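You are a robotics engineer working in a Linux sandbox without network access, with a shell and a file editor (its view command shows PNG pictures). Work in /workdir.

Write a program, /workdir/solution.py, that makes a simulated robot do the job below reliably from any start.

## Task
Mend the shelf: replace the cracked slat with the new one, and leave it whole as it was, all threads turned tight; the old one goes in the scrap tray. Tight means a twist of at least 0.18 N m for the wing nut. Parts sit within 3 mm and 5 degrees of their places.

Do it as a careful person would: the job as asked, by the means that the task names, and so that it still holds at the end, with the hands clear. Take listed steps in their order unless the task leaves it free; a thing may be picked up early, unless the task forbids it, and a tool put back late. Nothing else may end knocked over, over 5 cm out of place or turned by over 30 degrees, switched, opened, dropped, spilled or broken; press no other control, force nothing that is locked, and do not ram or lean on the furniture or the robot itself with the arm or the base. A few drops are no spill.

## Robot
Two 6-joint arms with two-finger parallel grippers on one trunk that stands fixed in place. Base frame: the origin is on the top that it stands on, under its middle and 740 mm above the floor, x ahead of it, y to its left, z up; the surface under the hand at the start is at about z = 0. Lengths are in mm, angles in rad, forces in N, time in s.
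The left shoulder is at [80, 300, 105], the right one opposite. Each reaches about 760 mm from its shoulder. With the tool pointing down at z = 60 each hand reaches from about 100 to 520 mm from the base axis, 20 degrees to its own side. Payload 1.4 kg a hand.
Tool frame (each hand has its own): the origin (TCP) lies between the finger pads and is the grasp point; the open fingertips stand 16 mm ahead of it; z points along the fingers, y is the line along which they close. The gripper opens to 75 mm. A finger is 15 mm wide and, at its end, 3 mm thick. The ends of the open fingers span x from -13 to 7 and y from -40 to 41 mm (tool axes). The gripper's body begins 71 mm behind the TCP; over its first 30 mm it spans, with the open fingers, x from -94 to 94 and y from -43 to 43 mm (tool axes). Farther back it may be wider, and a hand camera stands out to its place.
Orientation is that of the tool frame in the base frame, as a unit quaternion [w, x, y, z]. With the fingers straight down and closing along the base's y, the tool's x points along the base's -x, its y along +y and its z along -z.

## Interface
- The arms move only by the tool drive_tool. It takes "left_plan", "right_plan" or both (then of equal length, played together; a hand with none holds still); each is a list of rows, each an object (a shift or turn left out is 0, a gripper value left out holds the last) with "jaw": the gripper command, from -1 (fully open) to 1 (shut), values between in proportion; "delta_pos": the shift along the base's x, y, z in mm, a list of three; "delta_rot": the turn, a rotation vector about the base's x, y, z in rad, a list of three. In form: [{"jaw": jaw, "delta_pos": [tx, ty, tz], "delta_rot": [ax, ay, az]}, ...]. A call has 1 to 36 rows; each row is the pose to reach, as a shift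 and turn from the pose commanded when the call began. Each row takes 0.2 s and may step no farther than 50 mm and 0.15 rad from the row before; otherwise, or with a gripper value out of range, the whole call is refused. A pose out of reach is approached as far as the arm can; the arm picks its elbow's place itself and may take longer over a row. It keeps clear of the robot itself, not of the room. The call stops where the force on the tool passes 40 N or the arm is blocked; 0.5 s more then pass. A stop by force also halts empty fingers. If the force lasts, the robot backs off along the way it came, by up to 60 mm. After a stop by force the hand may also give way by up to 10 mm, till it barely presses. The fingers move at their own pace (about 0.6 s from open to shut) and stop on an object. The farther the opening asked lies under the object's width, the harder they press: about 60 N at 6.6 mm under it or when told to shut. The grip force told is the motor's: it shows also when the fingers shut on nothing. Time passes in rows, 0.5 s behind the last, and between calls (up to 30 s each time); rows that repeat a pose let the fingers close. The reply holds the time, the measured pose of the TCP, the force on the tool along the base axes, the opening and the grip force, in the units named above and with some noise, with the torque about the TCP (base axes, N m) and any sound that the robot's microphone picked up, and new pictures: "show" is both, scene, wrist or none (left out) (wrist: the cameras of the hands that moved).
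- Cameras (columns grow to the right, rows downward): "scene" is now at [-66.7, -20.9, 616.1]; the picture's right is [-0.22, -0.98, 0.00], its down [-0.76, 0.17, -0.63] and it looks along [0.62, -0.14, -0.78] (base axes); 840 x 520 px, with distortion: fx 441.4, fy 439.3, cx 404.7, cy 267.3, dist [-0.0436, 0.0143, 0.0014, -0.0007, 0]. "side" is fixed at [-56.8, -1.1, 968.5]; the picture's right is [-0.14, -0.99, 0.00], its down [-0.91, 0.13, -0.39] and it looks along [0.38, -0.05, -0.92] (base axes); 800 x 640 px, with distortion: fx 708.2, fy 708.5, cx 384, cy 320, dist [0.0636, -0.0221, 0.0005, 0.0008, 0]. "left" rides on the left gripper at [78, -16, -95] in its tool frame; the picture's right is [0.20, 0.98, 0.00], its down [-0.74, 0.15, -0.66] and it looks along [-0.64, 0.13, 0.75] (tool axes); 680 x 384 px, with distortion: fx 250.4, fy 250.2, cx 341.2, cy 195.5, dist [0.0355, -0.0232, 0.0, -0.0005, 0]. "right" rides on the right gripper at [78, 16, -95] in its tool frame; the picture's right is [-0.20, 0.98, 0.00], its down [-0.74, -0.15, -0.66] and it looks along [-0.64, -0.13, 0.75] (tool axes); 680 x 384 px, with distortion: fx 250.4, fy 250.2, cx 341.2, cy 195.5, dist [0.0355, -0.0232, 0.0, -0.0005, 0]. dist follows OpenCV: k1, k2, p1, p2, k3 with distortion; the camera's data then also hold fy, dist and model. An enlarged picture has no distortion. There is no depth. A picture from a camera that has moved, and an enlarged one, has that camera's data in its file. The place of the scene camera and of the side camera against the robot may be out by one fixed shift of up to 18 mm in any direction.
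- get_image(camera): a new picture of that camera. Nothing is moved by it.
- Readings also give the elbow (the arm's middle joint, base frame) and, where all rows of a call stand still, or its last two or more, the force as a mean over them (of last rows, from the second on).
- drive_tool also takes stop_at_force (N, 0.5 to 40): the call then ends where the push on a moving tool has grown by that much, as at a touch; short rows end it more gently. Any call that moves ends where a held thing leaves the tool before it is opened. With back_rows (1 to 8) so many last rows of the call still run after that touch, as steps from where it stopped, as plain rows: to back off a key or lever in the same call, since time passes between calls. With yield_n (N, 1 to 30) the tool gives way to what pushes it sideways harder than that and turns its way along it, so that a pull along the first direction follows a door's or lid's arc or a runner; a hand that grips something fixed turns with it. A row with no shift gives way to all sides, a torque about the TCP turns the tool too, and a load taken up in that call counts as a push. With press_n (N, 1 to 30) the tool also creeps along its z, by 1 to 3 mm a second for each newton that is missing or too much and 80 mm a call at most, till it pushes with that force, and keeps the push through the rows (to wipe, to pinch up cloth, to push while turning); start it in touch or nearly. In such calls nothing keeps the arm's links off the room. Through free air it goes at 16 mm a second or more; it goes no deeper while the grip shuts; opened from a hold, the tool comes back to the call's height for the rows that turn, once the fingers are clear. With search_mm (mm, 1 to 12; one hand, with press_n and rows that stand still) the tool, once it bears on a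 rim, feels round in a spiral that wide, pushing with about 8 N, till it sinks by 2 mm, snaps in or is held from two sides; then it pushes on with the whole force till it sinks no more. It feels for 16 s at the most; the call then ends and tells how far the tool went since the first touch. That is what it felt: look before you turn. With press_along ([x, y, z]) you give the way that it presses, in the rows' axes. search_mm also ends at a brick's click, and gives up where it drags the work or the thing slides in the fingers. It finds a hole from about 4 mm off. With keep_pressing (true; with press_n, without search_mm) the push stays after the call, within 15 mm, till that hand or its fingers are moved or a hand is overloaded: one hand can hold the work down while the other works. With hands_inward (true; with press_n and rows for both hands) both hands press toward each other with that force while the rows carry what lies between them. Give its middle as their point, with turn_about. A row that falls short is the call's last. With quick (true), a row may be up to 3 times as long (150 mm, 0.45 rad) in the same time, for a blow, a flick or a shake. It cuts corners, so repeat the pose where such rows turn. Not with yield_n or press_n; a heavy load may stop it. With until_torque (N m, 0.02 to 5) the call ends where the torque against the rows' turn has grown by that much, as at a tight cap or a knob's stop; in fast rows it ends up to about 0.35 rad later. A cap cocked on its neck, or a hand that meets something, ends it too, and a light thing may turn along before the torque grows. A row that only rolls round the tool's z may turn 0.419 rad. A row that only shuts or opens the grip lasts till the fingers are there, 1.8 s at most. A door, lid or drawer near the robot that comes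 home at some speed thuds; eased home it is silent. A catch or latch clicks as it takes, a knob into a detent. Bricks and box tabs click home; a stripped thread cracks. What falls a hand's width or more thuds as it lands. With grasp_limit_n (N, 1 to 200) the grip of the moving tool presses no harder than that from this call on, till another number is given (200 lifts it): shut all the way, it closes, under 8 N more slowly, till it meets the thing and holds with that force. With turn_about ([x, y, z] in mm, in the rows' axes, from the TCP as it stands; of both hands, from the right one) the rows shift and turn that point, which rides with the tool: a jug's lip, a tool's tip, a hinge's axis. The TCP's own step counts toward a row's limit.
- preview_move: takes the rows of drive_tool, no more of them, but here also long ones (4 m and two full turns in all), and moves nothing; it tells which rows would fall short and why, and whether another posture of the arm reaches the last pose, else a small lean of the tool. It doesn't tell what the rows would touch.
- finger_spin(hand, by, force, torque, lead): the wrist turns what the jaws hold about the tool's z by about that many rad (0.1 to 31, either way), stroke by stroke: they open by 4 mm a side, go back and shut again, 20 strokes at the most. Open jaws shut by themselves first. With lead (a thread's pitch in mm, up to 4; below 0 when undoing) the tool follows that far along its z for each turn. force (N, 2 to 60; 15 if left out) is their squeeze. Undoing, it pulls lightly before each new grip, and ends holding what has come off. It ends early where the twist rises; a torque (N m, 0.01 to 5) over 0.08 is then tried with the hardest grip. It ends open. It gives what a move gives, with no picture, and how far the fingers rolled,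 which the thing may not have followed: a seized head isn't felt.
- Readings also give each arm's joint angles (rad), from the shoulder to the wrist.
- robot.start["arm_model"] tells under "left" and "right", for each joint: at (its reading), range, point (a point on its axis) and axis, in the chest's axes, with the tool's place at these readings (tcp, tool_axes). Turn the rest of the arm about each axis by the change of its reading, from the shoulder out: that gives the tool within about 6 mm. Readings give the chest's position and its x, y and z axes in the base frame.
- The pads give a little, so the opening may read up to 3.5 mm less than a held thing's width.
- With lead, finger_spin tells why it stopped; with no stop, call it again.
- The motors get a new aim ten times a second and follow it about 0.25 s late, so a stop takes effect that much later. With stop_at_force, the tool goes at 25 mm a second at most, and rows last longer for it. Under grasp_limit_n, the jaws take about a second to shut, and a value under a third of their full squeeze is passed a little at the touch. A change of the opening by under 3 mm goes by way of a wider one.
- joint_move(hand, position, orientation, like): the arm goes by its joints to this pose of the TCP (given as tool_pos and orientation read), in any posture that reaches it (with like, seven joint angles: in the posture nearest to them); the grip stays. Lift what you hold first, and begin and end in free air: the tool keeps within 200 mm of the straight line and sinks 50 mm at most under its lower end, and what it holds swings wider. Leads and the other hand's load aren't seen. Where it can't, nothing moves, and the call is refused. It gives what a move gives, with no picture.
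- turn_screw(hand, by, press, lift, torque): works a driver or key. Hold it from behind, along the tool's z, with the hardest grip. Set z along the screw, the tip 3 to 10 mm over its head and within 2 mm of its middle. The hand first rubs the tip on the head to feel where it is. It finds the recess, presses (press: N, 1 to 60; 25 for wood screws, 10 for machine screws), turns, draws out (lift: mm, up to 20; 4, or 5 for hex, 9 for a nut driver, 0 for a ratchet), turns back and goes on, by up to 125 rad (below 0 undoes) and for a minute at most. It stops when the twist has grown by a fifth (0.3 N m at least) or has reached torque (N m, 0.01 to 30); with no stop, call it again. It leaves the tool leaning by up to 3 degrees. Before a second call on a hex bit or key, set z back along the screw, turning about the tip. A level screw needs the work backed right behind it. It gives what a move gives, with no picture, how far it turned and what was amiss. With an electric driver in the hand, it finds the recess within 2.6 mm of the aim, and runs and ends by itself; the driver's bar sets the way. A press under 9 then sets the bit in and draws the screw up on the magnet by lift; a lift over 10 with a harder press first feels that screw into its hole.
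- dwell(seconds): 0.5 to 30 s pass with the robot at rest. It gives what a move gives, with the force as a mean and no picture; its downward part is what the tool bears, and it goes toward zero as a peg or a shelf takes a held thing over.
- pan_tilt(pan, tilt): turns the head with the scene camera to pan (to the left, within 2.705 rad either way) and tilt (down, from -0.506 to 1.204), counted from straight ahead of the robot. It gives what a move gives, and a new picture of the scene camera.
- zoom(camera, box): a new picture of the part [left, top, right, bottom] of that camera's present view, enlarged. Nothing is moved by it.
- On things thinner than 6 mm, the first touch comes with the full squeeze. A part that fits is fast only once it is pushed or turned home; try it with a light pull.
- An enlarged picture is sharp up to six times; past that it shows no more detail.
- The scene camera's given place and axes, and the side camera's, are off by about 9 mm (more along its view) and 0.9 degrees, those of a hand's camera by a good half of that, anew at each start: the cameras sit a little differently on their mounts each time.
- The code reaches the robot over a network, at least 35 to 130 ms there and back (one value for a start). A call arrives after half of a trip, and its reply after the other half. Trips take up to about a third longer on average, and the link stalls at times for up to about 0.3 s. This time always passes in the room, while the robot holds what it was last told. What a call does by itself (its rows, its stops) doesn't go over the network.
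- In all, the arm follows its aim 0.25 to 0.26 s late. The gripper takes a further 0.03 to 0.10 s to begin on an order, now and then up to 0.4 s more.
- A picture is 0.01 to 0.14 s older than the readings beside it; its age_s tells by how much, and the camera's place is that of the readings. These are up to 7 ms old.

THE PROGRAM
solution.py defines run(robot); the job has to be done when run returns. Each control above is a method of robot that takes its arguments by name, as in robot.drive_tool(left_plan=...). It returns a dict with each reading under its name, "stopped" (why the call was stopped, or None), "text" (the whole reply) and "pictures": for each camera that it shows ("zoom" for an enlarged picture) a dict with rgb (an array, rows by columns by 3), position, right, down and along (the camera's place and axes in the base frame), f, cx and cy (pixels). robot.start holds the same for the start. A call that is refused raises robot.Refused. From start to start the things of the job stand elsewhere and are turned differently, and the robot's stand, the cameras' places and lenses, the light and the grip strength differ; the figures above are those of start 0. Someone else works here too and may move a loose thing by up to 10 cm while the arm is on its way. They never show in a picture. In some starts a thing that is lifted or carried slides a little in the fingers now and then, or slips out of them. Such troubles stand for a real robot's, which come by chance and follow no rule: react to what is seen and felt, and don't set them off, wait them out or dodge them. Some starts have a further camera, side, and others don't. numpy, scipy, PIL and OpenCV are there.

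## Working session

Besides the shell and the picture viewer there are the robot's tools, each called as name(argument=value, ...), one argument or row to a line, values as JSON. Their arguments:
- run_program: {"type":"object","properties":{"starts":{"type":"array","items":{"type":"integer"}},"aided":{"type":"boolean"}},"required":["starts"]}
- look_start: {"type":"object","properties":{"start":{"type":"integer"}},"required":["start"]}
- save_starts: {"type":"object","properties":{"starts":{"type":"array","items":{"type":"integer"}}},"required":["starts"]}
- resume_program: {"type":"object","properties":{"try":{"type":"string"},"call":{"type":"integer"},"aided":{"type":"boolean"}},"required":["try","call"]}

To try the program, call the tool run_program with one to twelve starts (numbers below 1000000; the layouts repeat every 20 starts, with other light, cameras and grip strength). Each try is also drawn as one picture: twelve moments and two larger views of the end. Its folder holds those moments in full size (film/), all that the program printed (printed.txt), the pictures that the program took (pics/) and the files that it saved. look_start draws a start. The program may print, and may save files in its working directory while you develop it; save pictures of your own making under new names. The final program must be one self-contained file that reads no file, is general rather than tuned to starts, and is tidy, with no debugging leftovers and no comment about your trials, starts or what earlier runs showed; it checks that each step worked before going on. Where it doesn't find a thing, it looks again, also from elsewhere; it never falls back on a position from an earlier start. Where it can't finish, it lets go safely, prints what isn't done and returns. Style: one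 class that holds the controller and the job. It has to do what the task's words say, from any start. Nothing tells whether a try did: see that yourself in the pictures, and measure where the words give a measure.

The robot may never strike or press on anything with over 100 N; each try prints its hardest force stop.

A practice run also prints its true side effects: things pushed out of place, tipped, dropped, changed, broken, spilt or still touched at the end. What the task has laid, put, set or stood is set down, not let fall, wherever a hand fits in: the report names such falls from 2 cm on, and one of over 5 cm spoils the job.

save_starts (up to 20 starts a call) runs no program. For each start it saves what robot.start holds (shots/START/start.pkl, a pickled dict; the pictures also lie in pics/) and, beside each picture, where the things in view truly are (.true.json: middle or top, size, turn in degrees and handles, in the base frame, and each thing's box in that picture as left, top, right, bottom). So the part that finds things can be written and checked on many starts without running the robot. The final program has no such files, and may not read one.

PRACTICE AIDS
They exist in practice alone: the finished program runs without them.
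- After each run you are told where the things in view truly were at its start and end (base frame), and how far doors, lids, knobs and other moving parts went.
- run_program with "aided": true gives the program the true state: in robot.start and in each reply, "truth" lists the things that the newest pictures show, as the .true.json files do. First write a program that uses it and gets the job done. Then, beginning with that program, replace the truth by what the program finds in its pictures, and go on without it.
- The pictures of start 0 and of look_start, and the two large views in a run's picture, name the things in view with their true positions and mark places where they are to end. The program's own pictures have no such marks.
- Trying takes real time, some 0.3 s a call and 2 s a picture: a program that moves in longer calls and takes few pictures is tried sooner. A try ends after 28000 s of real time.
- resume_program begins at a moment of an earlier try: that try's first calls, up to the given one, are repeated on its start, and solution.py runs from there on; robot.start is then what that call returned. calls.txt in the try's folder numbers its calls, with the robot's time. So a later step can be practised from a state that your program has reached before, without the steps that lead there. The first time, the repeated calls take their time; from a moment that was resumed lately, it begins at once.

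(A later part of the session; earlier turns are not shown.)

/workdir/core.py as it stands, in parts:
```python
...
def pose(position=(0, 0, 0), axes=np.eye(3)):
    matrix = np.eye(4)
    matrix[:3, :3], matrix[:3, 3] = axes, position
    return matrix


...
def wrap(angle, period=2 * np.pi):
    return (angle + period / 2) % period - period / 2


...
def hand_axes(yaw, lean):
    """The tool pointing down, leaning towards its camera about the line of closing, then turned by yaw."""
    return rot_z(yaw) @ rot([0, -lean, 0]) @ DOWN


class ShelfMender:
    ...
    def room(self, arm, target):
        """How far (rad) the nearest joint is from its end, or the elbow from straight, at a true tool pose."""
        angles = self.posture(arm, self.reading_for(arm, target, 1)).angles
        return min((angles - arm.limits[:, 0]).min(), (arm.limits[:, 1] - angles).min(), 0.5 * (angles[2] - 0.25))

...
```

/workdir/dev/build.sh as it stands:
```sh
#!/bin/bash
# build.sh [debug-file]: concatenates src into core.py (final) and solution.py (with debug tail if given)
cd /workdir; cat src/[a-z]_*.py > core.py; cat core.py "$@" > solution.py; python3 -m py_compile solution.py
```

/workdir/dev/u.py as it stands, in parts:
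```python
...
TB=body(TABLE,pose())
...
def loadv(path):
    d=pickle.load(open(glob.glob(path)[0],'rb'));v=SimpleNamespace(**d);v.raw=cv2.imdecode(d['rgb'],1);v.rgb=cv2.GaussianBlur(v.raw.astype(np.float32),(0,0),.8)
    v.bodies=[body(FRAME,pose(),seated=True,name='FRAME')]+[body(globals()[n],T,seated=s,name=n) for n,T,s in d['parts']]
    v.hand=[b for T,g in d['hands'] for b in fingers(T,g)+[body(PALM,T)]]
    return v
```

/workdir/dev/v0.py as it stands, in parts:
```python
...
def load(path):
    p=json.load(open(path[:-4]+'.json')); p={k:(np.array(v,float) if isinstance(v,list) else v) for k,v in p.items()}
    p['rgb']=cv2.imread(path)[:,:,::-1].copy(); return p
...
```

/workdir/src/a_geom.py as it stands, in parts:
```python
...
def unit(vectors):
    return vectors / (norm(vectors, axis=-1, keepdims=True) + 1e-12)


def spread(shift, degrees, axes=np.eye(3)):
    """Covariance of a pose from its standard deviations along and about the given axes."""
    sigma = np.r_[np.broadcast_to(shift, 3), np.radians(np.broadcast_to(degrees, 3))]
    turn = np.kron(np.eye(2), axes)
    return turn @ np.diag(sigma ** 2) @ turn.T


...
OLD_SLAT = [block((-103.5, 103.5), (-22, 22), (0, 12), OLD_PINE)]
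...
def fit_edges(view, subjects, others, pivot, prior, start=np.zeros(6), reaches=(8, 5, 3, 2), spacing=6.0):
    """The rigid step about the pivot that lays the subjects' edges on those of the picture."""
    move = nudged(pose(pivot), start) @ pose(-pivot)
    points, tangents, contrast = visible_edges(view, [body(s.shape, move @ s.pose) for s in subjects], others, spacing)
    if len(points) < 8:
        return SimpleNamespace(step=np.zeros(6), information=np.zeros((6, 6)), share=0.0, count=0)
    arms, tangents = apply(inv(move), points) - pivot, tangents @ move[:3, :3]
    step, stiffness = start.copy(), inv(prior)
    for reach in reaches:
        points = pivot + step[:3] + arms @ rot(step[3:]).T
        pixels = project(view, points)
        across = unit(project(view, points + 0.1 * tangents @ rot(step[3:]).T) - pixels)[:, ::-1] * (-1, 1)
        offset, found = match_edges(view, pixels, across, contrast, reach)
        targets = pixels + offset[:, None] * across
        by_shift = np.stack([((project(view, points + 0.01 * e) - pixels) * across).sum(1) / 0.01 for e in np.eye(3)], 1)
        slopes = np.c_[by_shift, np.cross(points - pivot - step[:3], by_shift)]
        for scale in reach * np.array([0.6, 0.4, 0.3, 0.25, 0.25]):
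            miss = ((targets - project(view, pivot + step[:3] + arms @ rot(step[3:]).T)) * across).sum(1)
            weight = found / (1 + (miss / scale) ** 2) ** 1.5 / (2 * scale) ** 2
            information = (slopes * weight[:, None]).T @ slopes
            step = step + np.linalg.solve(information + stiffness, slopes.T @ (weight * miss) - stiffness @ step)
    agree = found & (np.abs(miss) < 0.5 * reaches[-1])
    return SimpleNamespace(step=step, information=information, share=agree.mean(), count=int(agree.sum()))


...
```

View /workdir/dev/t.png

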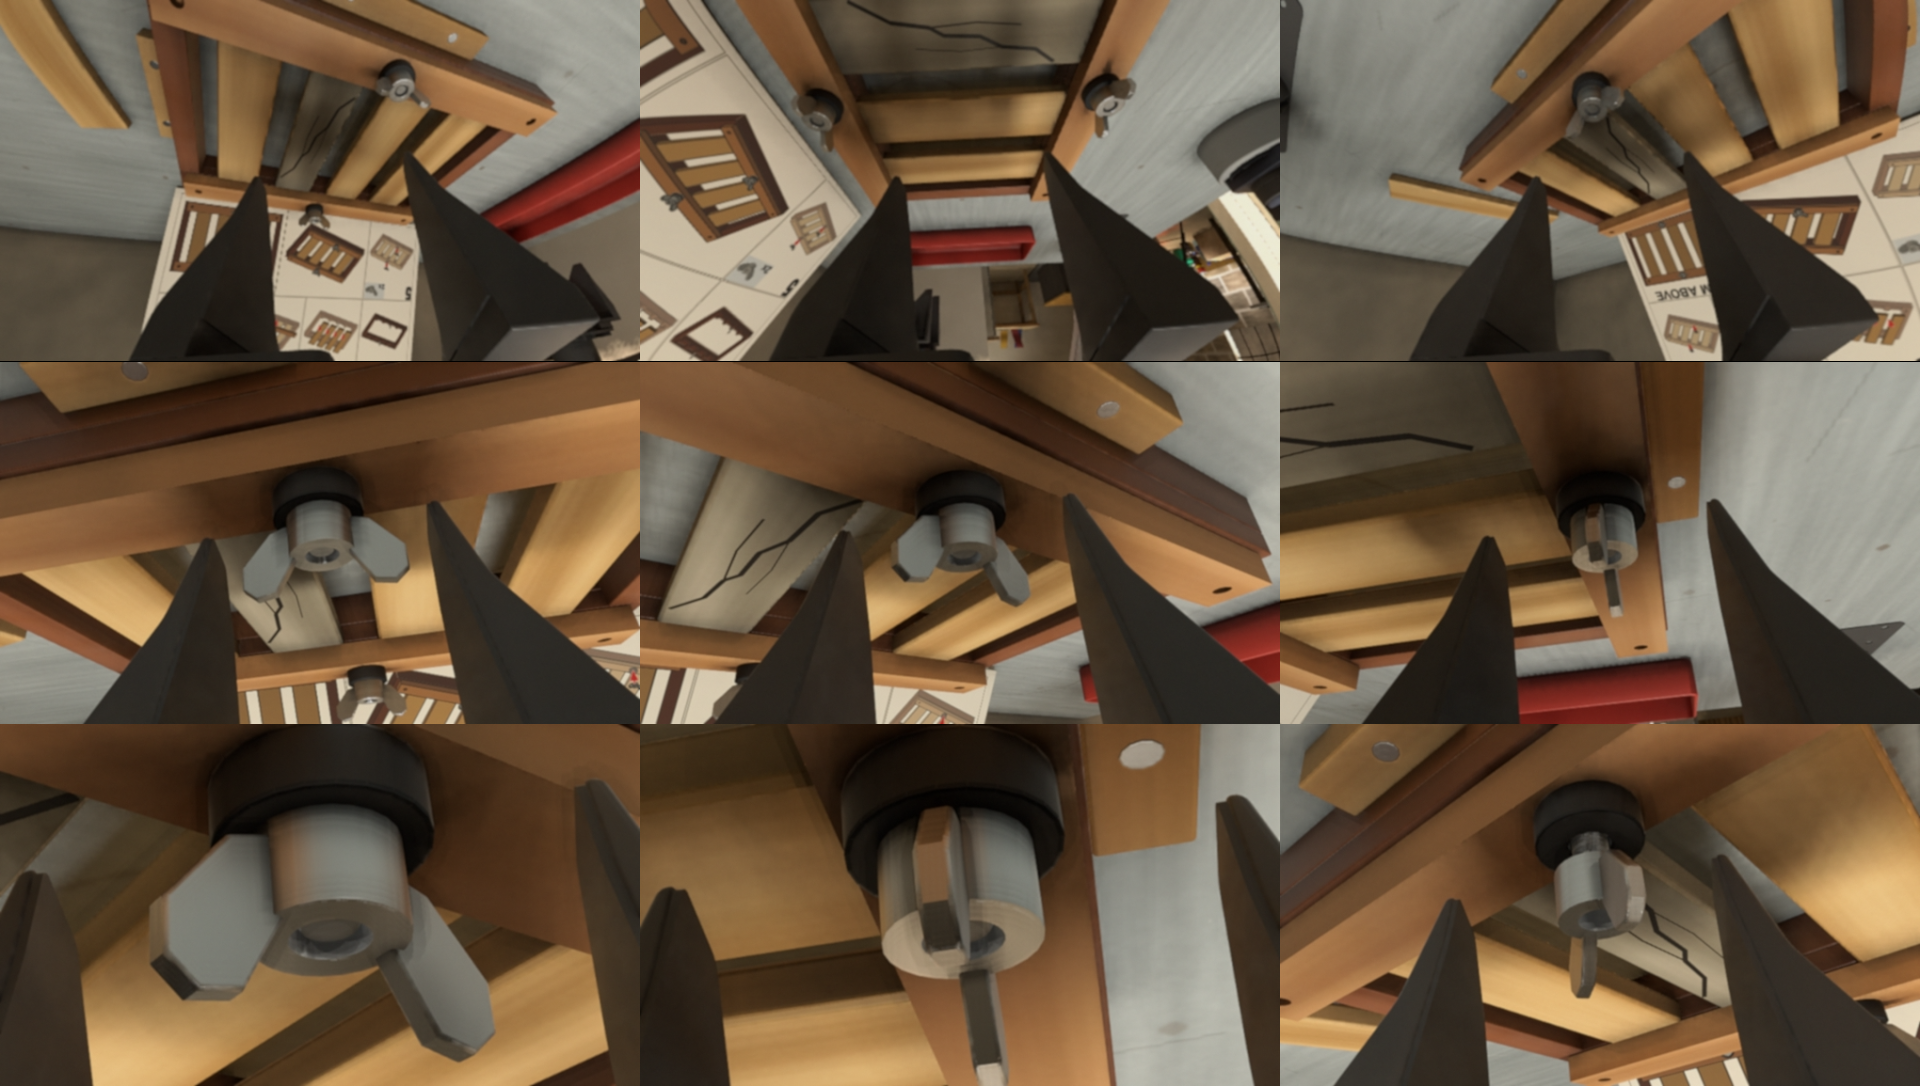

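View /workdir/runs/005_start0/film.png

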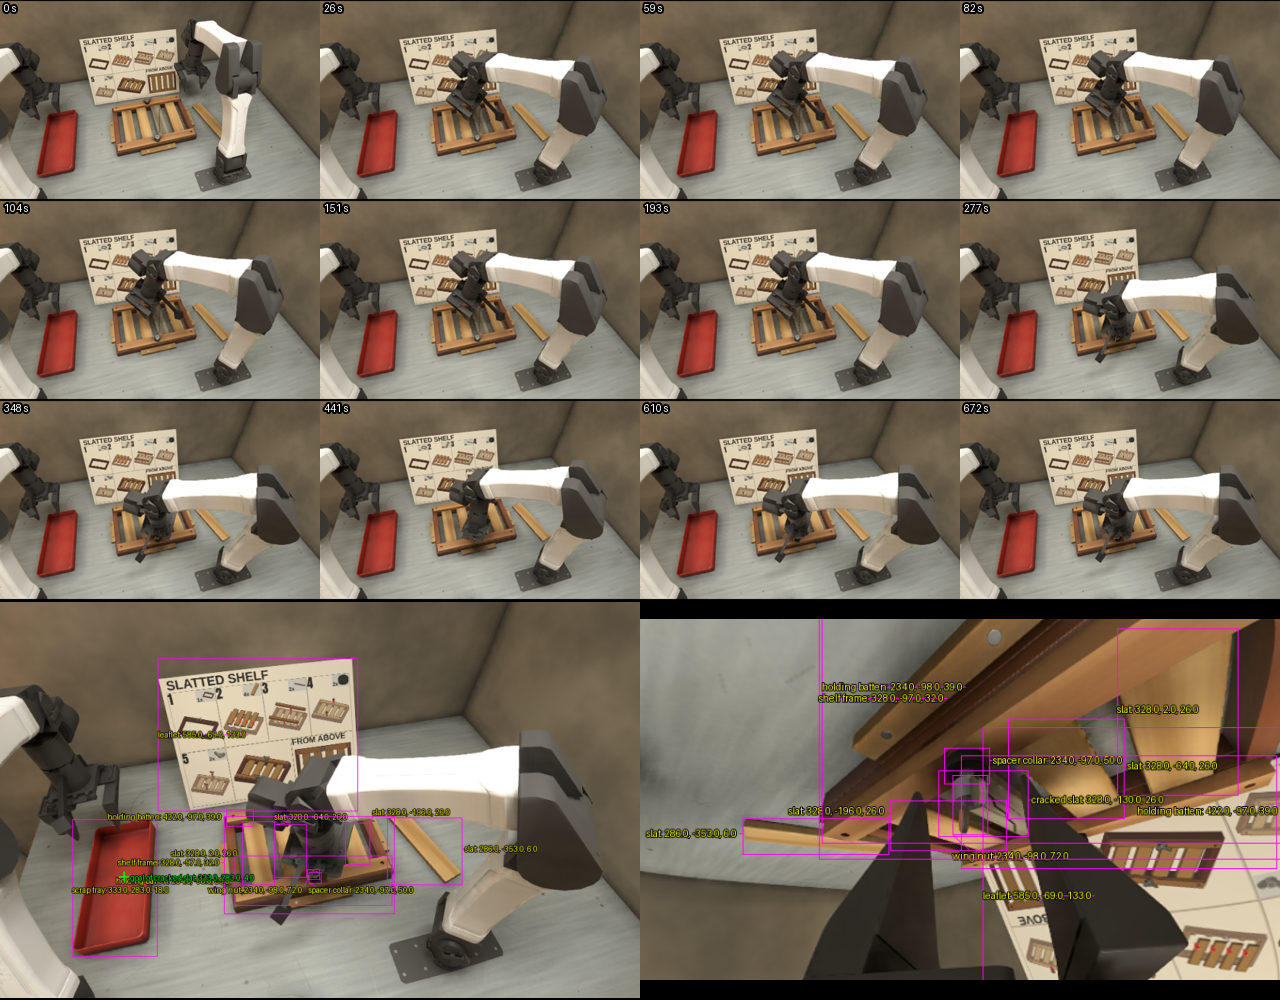

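```bash
cd /workdir && cat > dev/e12.py <<'E'
from u import *
def mk(s):
    st=pickle.load(open(f'shots/{s}/start.pkl','rb'))
    T=json.load(open(glob.glob(f'shots/{s}/pics/*side*.true.json')[0]))['things']
    m=ShelfMender(SimpleNamespace(start=st))
    F=np.array([t for t in T if t['name']=='shelf frame'][0]['centre'])*(1,1,0)
    m.base=pose(-F); return m,T,F
def at(p,yaw,lean): return pose(p,hand_axes(np.radians(yaw),np.radians(lean)))@pose((0,0,-12))
def minlean(m,a,ps,yaw,mar=0.06):
    for L in range(0,61,5):
        if min(m.room(a,at(p,yaw,L)) for p in ps)>mar: return L
    return 99
if __name__=='__main__':
  seen=set()
  for s in range(20):
    m,T,F=mk(s)
    ns=[t for t in T if t['name']=='slat' and t['centre'][2]<10]
    lf=[t for t in T if t['name']=='leaflet'][0]
    if ns:
        n=np.array(ns[0]['centre'])-F; y=ns[0]['yaw']+90
        print(s,F[:2],'new',n[:2],wrap(y,180),[minlean(m,m.arms[0],[n,n+(0,0,70)],y+k) for k in (0,180)],'leaf',np.array(lf['centre'])[:2]-F[:2],lf['yaw'])
    if tuple(F) in seen: continue
    seen.add(tuple(F))
    for a in m.arms:
        sg=1 if a.name=='right' else -1
        out=[]
        for x in (-94,94):
            for L in (10,20,30):
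                ys=[y for y in range(-180,181,5) if min(m.room(a,at((x,0,z),y,L)) for z in (60,78))>0.05]
                out.append((ys[0],ys[-1]) if ys else None)
        print('    ',a.name[0],'nut',out,'bat',[minlean(m,a,[(x,0,40),(x,0,88)],90*sg) for x in (-94,94)],'off',minlean(m,a,[(94,-40*sg,40),(94,-40*sg,88)],90*sg),'park',[minlean(m,a,[(-25,y,40),(-25,y,88)],0) for y in (-144,144)],'slat',[minlean(m,a,[(x,-33,28),(x,-33,88)],0) for x in (0,-40)],'tray',minlean(m,a,[(5,380,12),(5,380,88)],0))
E
python3 dev/e12.py
```

```text
0 [328. -97.] new [ -42. -256.] 15.0 [99, 0] leaf [257.  28.] -92.0
     r nut [(-65, 165), (-60, 155), (-50, 150), (-85, 145), (-70, 130), (-60, 120)] bat [0, 0] off 0 park [0, 5] slat [0, 0] tray 99
     l nut [(-180, 180), (-160, 25), (-155, 20), None, None, (-90, -5)] bat [5, 35] off 25 park [99, 0] slat [30, 20] tray 0
1 [328.   3.] new [  21. -348.] 72.0 [0, 0] leaf [256.  -9.] -90.0
     r nut [(-55, 175), (-50, 170), (-40, 160), (-5, 85), (-35, 115), (-40, 120)] bat [0, 15] off 10 park [0, 30] slat [0, 0] tray 99
     l nut [(-175, 55), (-170, 50), (-160, 40), (-95, 20), (-115, 40), (-120, 40)] bat [0, 15] off 10 park [30, 0] slat [5, 0] tray 0
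2 [ 378. -147.] new [-182. -282.] 12.0 [0, 0] leaf [251.  -9.] -95.0
     r nut [(-80, 150), (-75, 140), (-65, 135), (-85, 125), (-70, 110), (-65, 105)] bat [0, 5] off 0 park [0, 5] slat [0, 0] tray 99
     l nut [None, (-115, -10), (-130, 5), None, None, None] bat [20, 50] off 45 park [99, 5] slat [55, 50] tray 0
3 [378. -47.] new [   6. -354.] -53.0 [99, 0] leaf [246. -24.] -87.0
     r nut [(-65, 165), (-60, 155), (-55, 150), None, (-35, 100), (-45, 105)] bat [0, 20] off 15 park [0, 20] slat [0, 0] tray 99
     l nut [(-170, 55), (-160, 45), (-150, 35), None, None, (-85, 5)] bat [5, 35] off 30 park [55, 0] slat [20, 15] tray 0
4 [378. 153.] new [-196. -257.] -36.0 [0, 0] leaf [246.  23.] -84.0
     r nut [None, (20, 105), (0, 130), None, None, None] bat [20, 55] off 45 park [5, 99] slat [35, 25] tray 99
     l nut [(-150, 80), (-140, 75), (-135, 65), (-125, 90), (-110, 70), (-105, 65)] bat [0, 5] off 0 park [5, 0] slat [0, 0] tray 0
5 [ 378. -147.] new [  91. -346.] 68.0 [5, 0] leaf [250.  57.] -86.0
6 [278. -47.] new [ -27. -288.] 36.0 [0, 99] leaf [242. -81.] -95.0
     r nut [(-180, 180), (-45, 170), (-35, 165), (-75, 155), (-65, 145), (-55, 135)] bat [0, 0] off 0 park [0, 10] slat [0, 0] tray 99
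     l nut [(-180, 180), (-180, 180), (-170, 30), (-110, 15), (-125, 30), (-130, 30)] bat [0, 15] off 5 park [50, 0] slat [5, 0] tray 0
7 [378. -47.] new [  52. -316.] -89.0 [0, 0] leaf [253.   3.] -88.0
8 [378.  53.] new [-195. -242.] 8.0 [0, 99] leaf [ 257. -103.] -88.0
     r nut [(-55, 170), (-40, 155), (-35, 150), None, None, (0, 80)] bat [5, 35] off 30 park [0, 60] slat [10, 5] tray 99
     l nut [(-160, 65), (-155, 60), (-150, 55), None, (-100, 40), (-105, 45)] bat [0, 20] off 15 park [20, 0] slat [5, 0] tray 0
9 [378. -47.] new [ -76. -266.] -45.0 [99, 0] leaf [255.  33.] -89.0
10 [278. -47.] new [ 133. -260.] 3.0 [99, 0] leaf [256.  31.] -87.0
11 [378.   3.] new [  11. -290.] -21.0 [0, 99] leaf [250. -33.] -85.0
     r nut [(-60, 170), (-55, 160), (-45, 150), None, (5, 70), (-25, 100)] bat [0, 30] off 20 park [0, 40] slat [5, 0] tray 99
     l nut [(-165, 60), (-160, 55), (-155, 45), None, (-75, 5), (-100, 30)] bat [0, 30] off 20 park [35, 0] slat [10, 5] tray 0
12 [378. -47.] new [-149. -345.] -82.0 [0, 0] leaf [256.  32.] -94.0
13 [378. -47.] new [-118. -267.] 14.0 [99, 0] leaf [251. -18.] -90.0
14 [378. -47.] new [  86. -346.] -43.0 [99, 0] leaf [244.  29.] -92.0
15 [278. -47.] new [ -55. -270.] -24.0 [0, 99] leaf [259.  10.] -86.0
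16 [378. -47.] new [  46. -254.] 4.0 [99, 0] leaf [253.  79.] -86.0
17 [378. -47.] new [  -4. -356.] 51.0 [0, 0] leaf [258. -33.] -94.0
18 [378.   3.] new [-119. -249.] -32.0 [99, 0] leaf [248. -87.] -88.0
19 [378. -97.] new [  87. -303.] 0.0 [99, 5] leaf [265.  20.] -92.0
     r nut [(-70, 155), (-65, 150), (-60, 145), (-50, 105), (-55, 110), (-55, 110)] bat [0, 15] off 10 park [0, 10] slat [0, 0] tray 99
     l nut [(-145, 20), (-145, 25), (-145, 20), None, None, None] bat [10, 45] off 40 park [99, 0] slat [35, 30] tray 0
```

```bash
cd /workdir && python3 - <<'E'
import re
s=open('src/a_geom.py').read()
s=s.replace("""    agree = found & (np.abs(miss) < 0.5 * reaches[-1])
    return SimpleNamespace(step=step, information=information, share=agree.mean(), count=int(agree.sum()))""",
"""    agree = found & (np.abs(miss) < 0.5 * reaches[-1])
    share = np.average(agree, weights=np.minimum(norm(contrast, axis=1), 0.7) ** 2)
    return SimpleNamespace(step=step, information=information, share=share, count=int(agree.sum()))""")
open('src/a_geom.py','w').write(s)
E
dev/build.sh; cat > dev/e13.py <<'E'
from u import *
rng=np.random.default_rng(0)
for n in (2,3,4,5,6,9,12,7,10,13,14,18,22,27,31):
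    v=loadv(f'runs/005_start0/v{n:03d}*')
    v.bodies[2].shape=OLD_SLAT
    marks=[b for b in v.bodies if b.name!='NUT']; oth=[b for b in v.bodies if b.name=='NUT']+v.hand+[TB]
    piv=v.hands[0][0][:3,3]; out=[]
    for sc in (1,max(1,v.focal[0]/330)):
        t=time.time()
        r=fit_edges(v,marks,oth,piv,spread(2,.5),np.zeros(6),np.round(np.array((10,6,4,3))*sc))
        f=fit_edges(v,marks,oth,piv,spread(2,.5),r.step,np.round(2*np.array((4,3,2.5))*sc)/2)
        t=time.time()-t
        bad=[fit_edges(v,marks,oth,piv,spread(20,5),f.step+np.r_[unit(rng.normal(size=3))*15,0,0,0],np.round(2*np.array((4,3,2.5))*sc)/2).share for _ in range(5)]
        out.append('%.2f %d bad %.2f %s %.2fs'%(f.share,f.count,max(bad),np.round(f.step*[1,1,1,57,57,57],1),t))
    print(n,round(v.focal[0]/250,1),*out)
E
python3 dev/e13.py
```

```text
2 1.0 0.68 612 bad 0.27 [ 0.2  0.2 -0.4  0.   0.1 -0. ] 0.11s 0.68 612 bad 0.38 [ 0.2  0.2 -0.4  0.   0.1 -0. ] 0.11s
3 1.0 0.56 393 bad 0.24 [ 0.4 -0.1  0.   0.1  0.2  0.1] 0.08s 0.56 393 bad 0.18 [ 0.4 -0.1  0.   0.1  0.2  0.1] 0.09s
4 1.0 0.71 595 bad 0.67 [ 0.1 -0.1  0.3  0.1  0.1  0. ] 0.11s 0.71 595 bad 0.31 [ 0.1 -0.1  0.3  0.1  0.1  0. ] 0.11s
5 2.0 0.65 603 bad 0.18 [ 0.3 -0.1 -0.2 -0.  -0.1  0.1] 0.15s 0.69 632 bad 0.25 [ 0.3 -0.1 -0.2 -0.  -0.1  0.1] 0.15s
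6 2.0 0.59 469 bad 0.17 [ 0.  -0.1 -0.1  0.  -0.   0.1] 0.14s 0.64 497 bad 0.28 [ 0.  -0.1 -0.  -0.  -0.   0.1] 0.15s
9 2.0 0.56 454 bad 0.24 [-0.8  0.   0.9  0.1  0.2 -0. ] 0.15s 0.71 595 bad 0.17 [-0.8  0.1  0.9  0.1  0.2 -0.1] 0.15s
12 2.0 0.53 405 bad 0.39 [-0.  -0.6  0.3  0.   0.1 -0. ] 0.09s 0.68 482 bad 0.32 [ 0.  -0.5  0.3  0.1  0.1 -0. ] 0.09s
7 5.0 0.68 137 bad 0.39 [-0.6  0.3  0.5 -0.1 -0.  -0.1] 0.04s 0.83 181 bad 0.17 [-1.   0.2  0.8 -0.   0.  -0.1] 0.05s
10 5.0 0.16 102 bad 0.09 [-0.2 -0.   0.4 -0.   0.1 -0.3] 0.06s 0.43 176 bad 0.24 [-1.3  0.1  1.4 -0.3  0.2 -0.7] 0.07s
13 5.0 0.39 186 bad 0.34 [ 0.   0.2  0.5 -0.2  0.4 -0.1] 0.08s 0.69 274 bad 0.49 [ 0.   2.6 -0.2  0.9  0.1  0.1] 0.09s
14 2.5 0.44 373 bad 0.26 [-1.2  0.9  0.   0.1  0.   0.5] 0.14s 0.68 488 bad 0.40 [-1.3  0.9  0.1  0.1  0.   0.5] 0.14s
18 2.5 0.52 391 bad 0.14 [-1.8  0.7  0.3  0.3  0.2  0.5] 0.13s 0.66 481 bad 0.40 [-1.7  0.7  0.2  0.2  0.2  0.5] 0.14s
22 2.5 0.49 398 bad 0.17 [-1.9  0.3  0.5  0.2  0.1  0.5] 0.13s 0.65 499 bad 0.29 [-1.8  0.3  0.4  0.1  0.1  0.5] 0.14s
27 2.5 0.47 399 bad 0.22 [-1.2  0.3 -0.1  0.1  0.1  0.5] 0.13s 0.69 521 bad 0.27 [-1.4  0.4  0.1  0.1  0.2  0.4] 0.14s
31 2.5 0.49 419 bad 0.20 [-1.3  0.7  0.4  0.2  0.3  0.4] 0.13s 0.69 526 bad 0.16 [-1.3  0.4  0.5  0.1  0.3  0.4] 0.14s
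```

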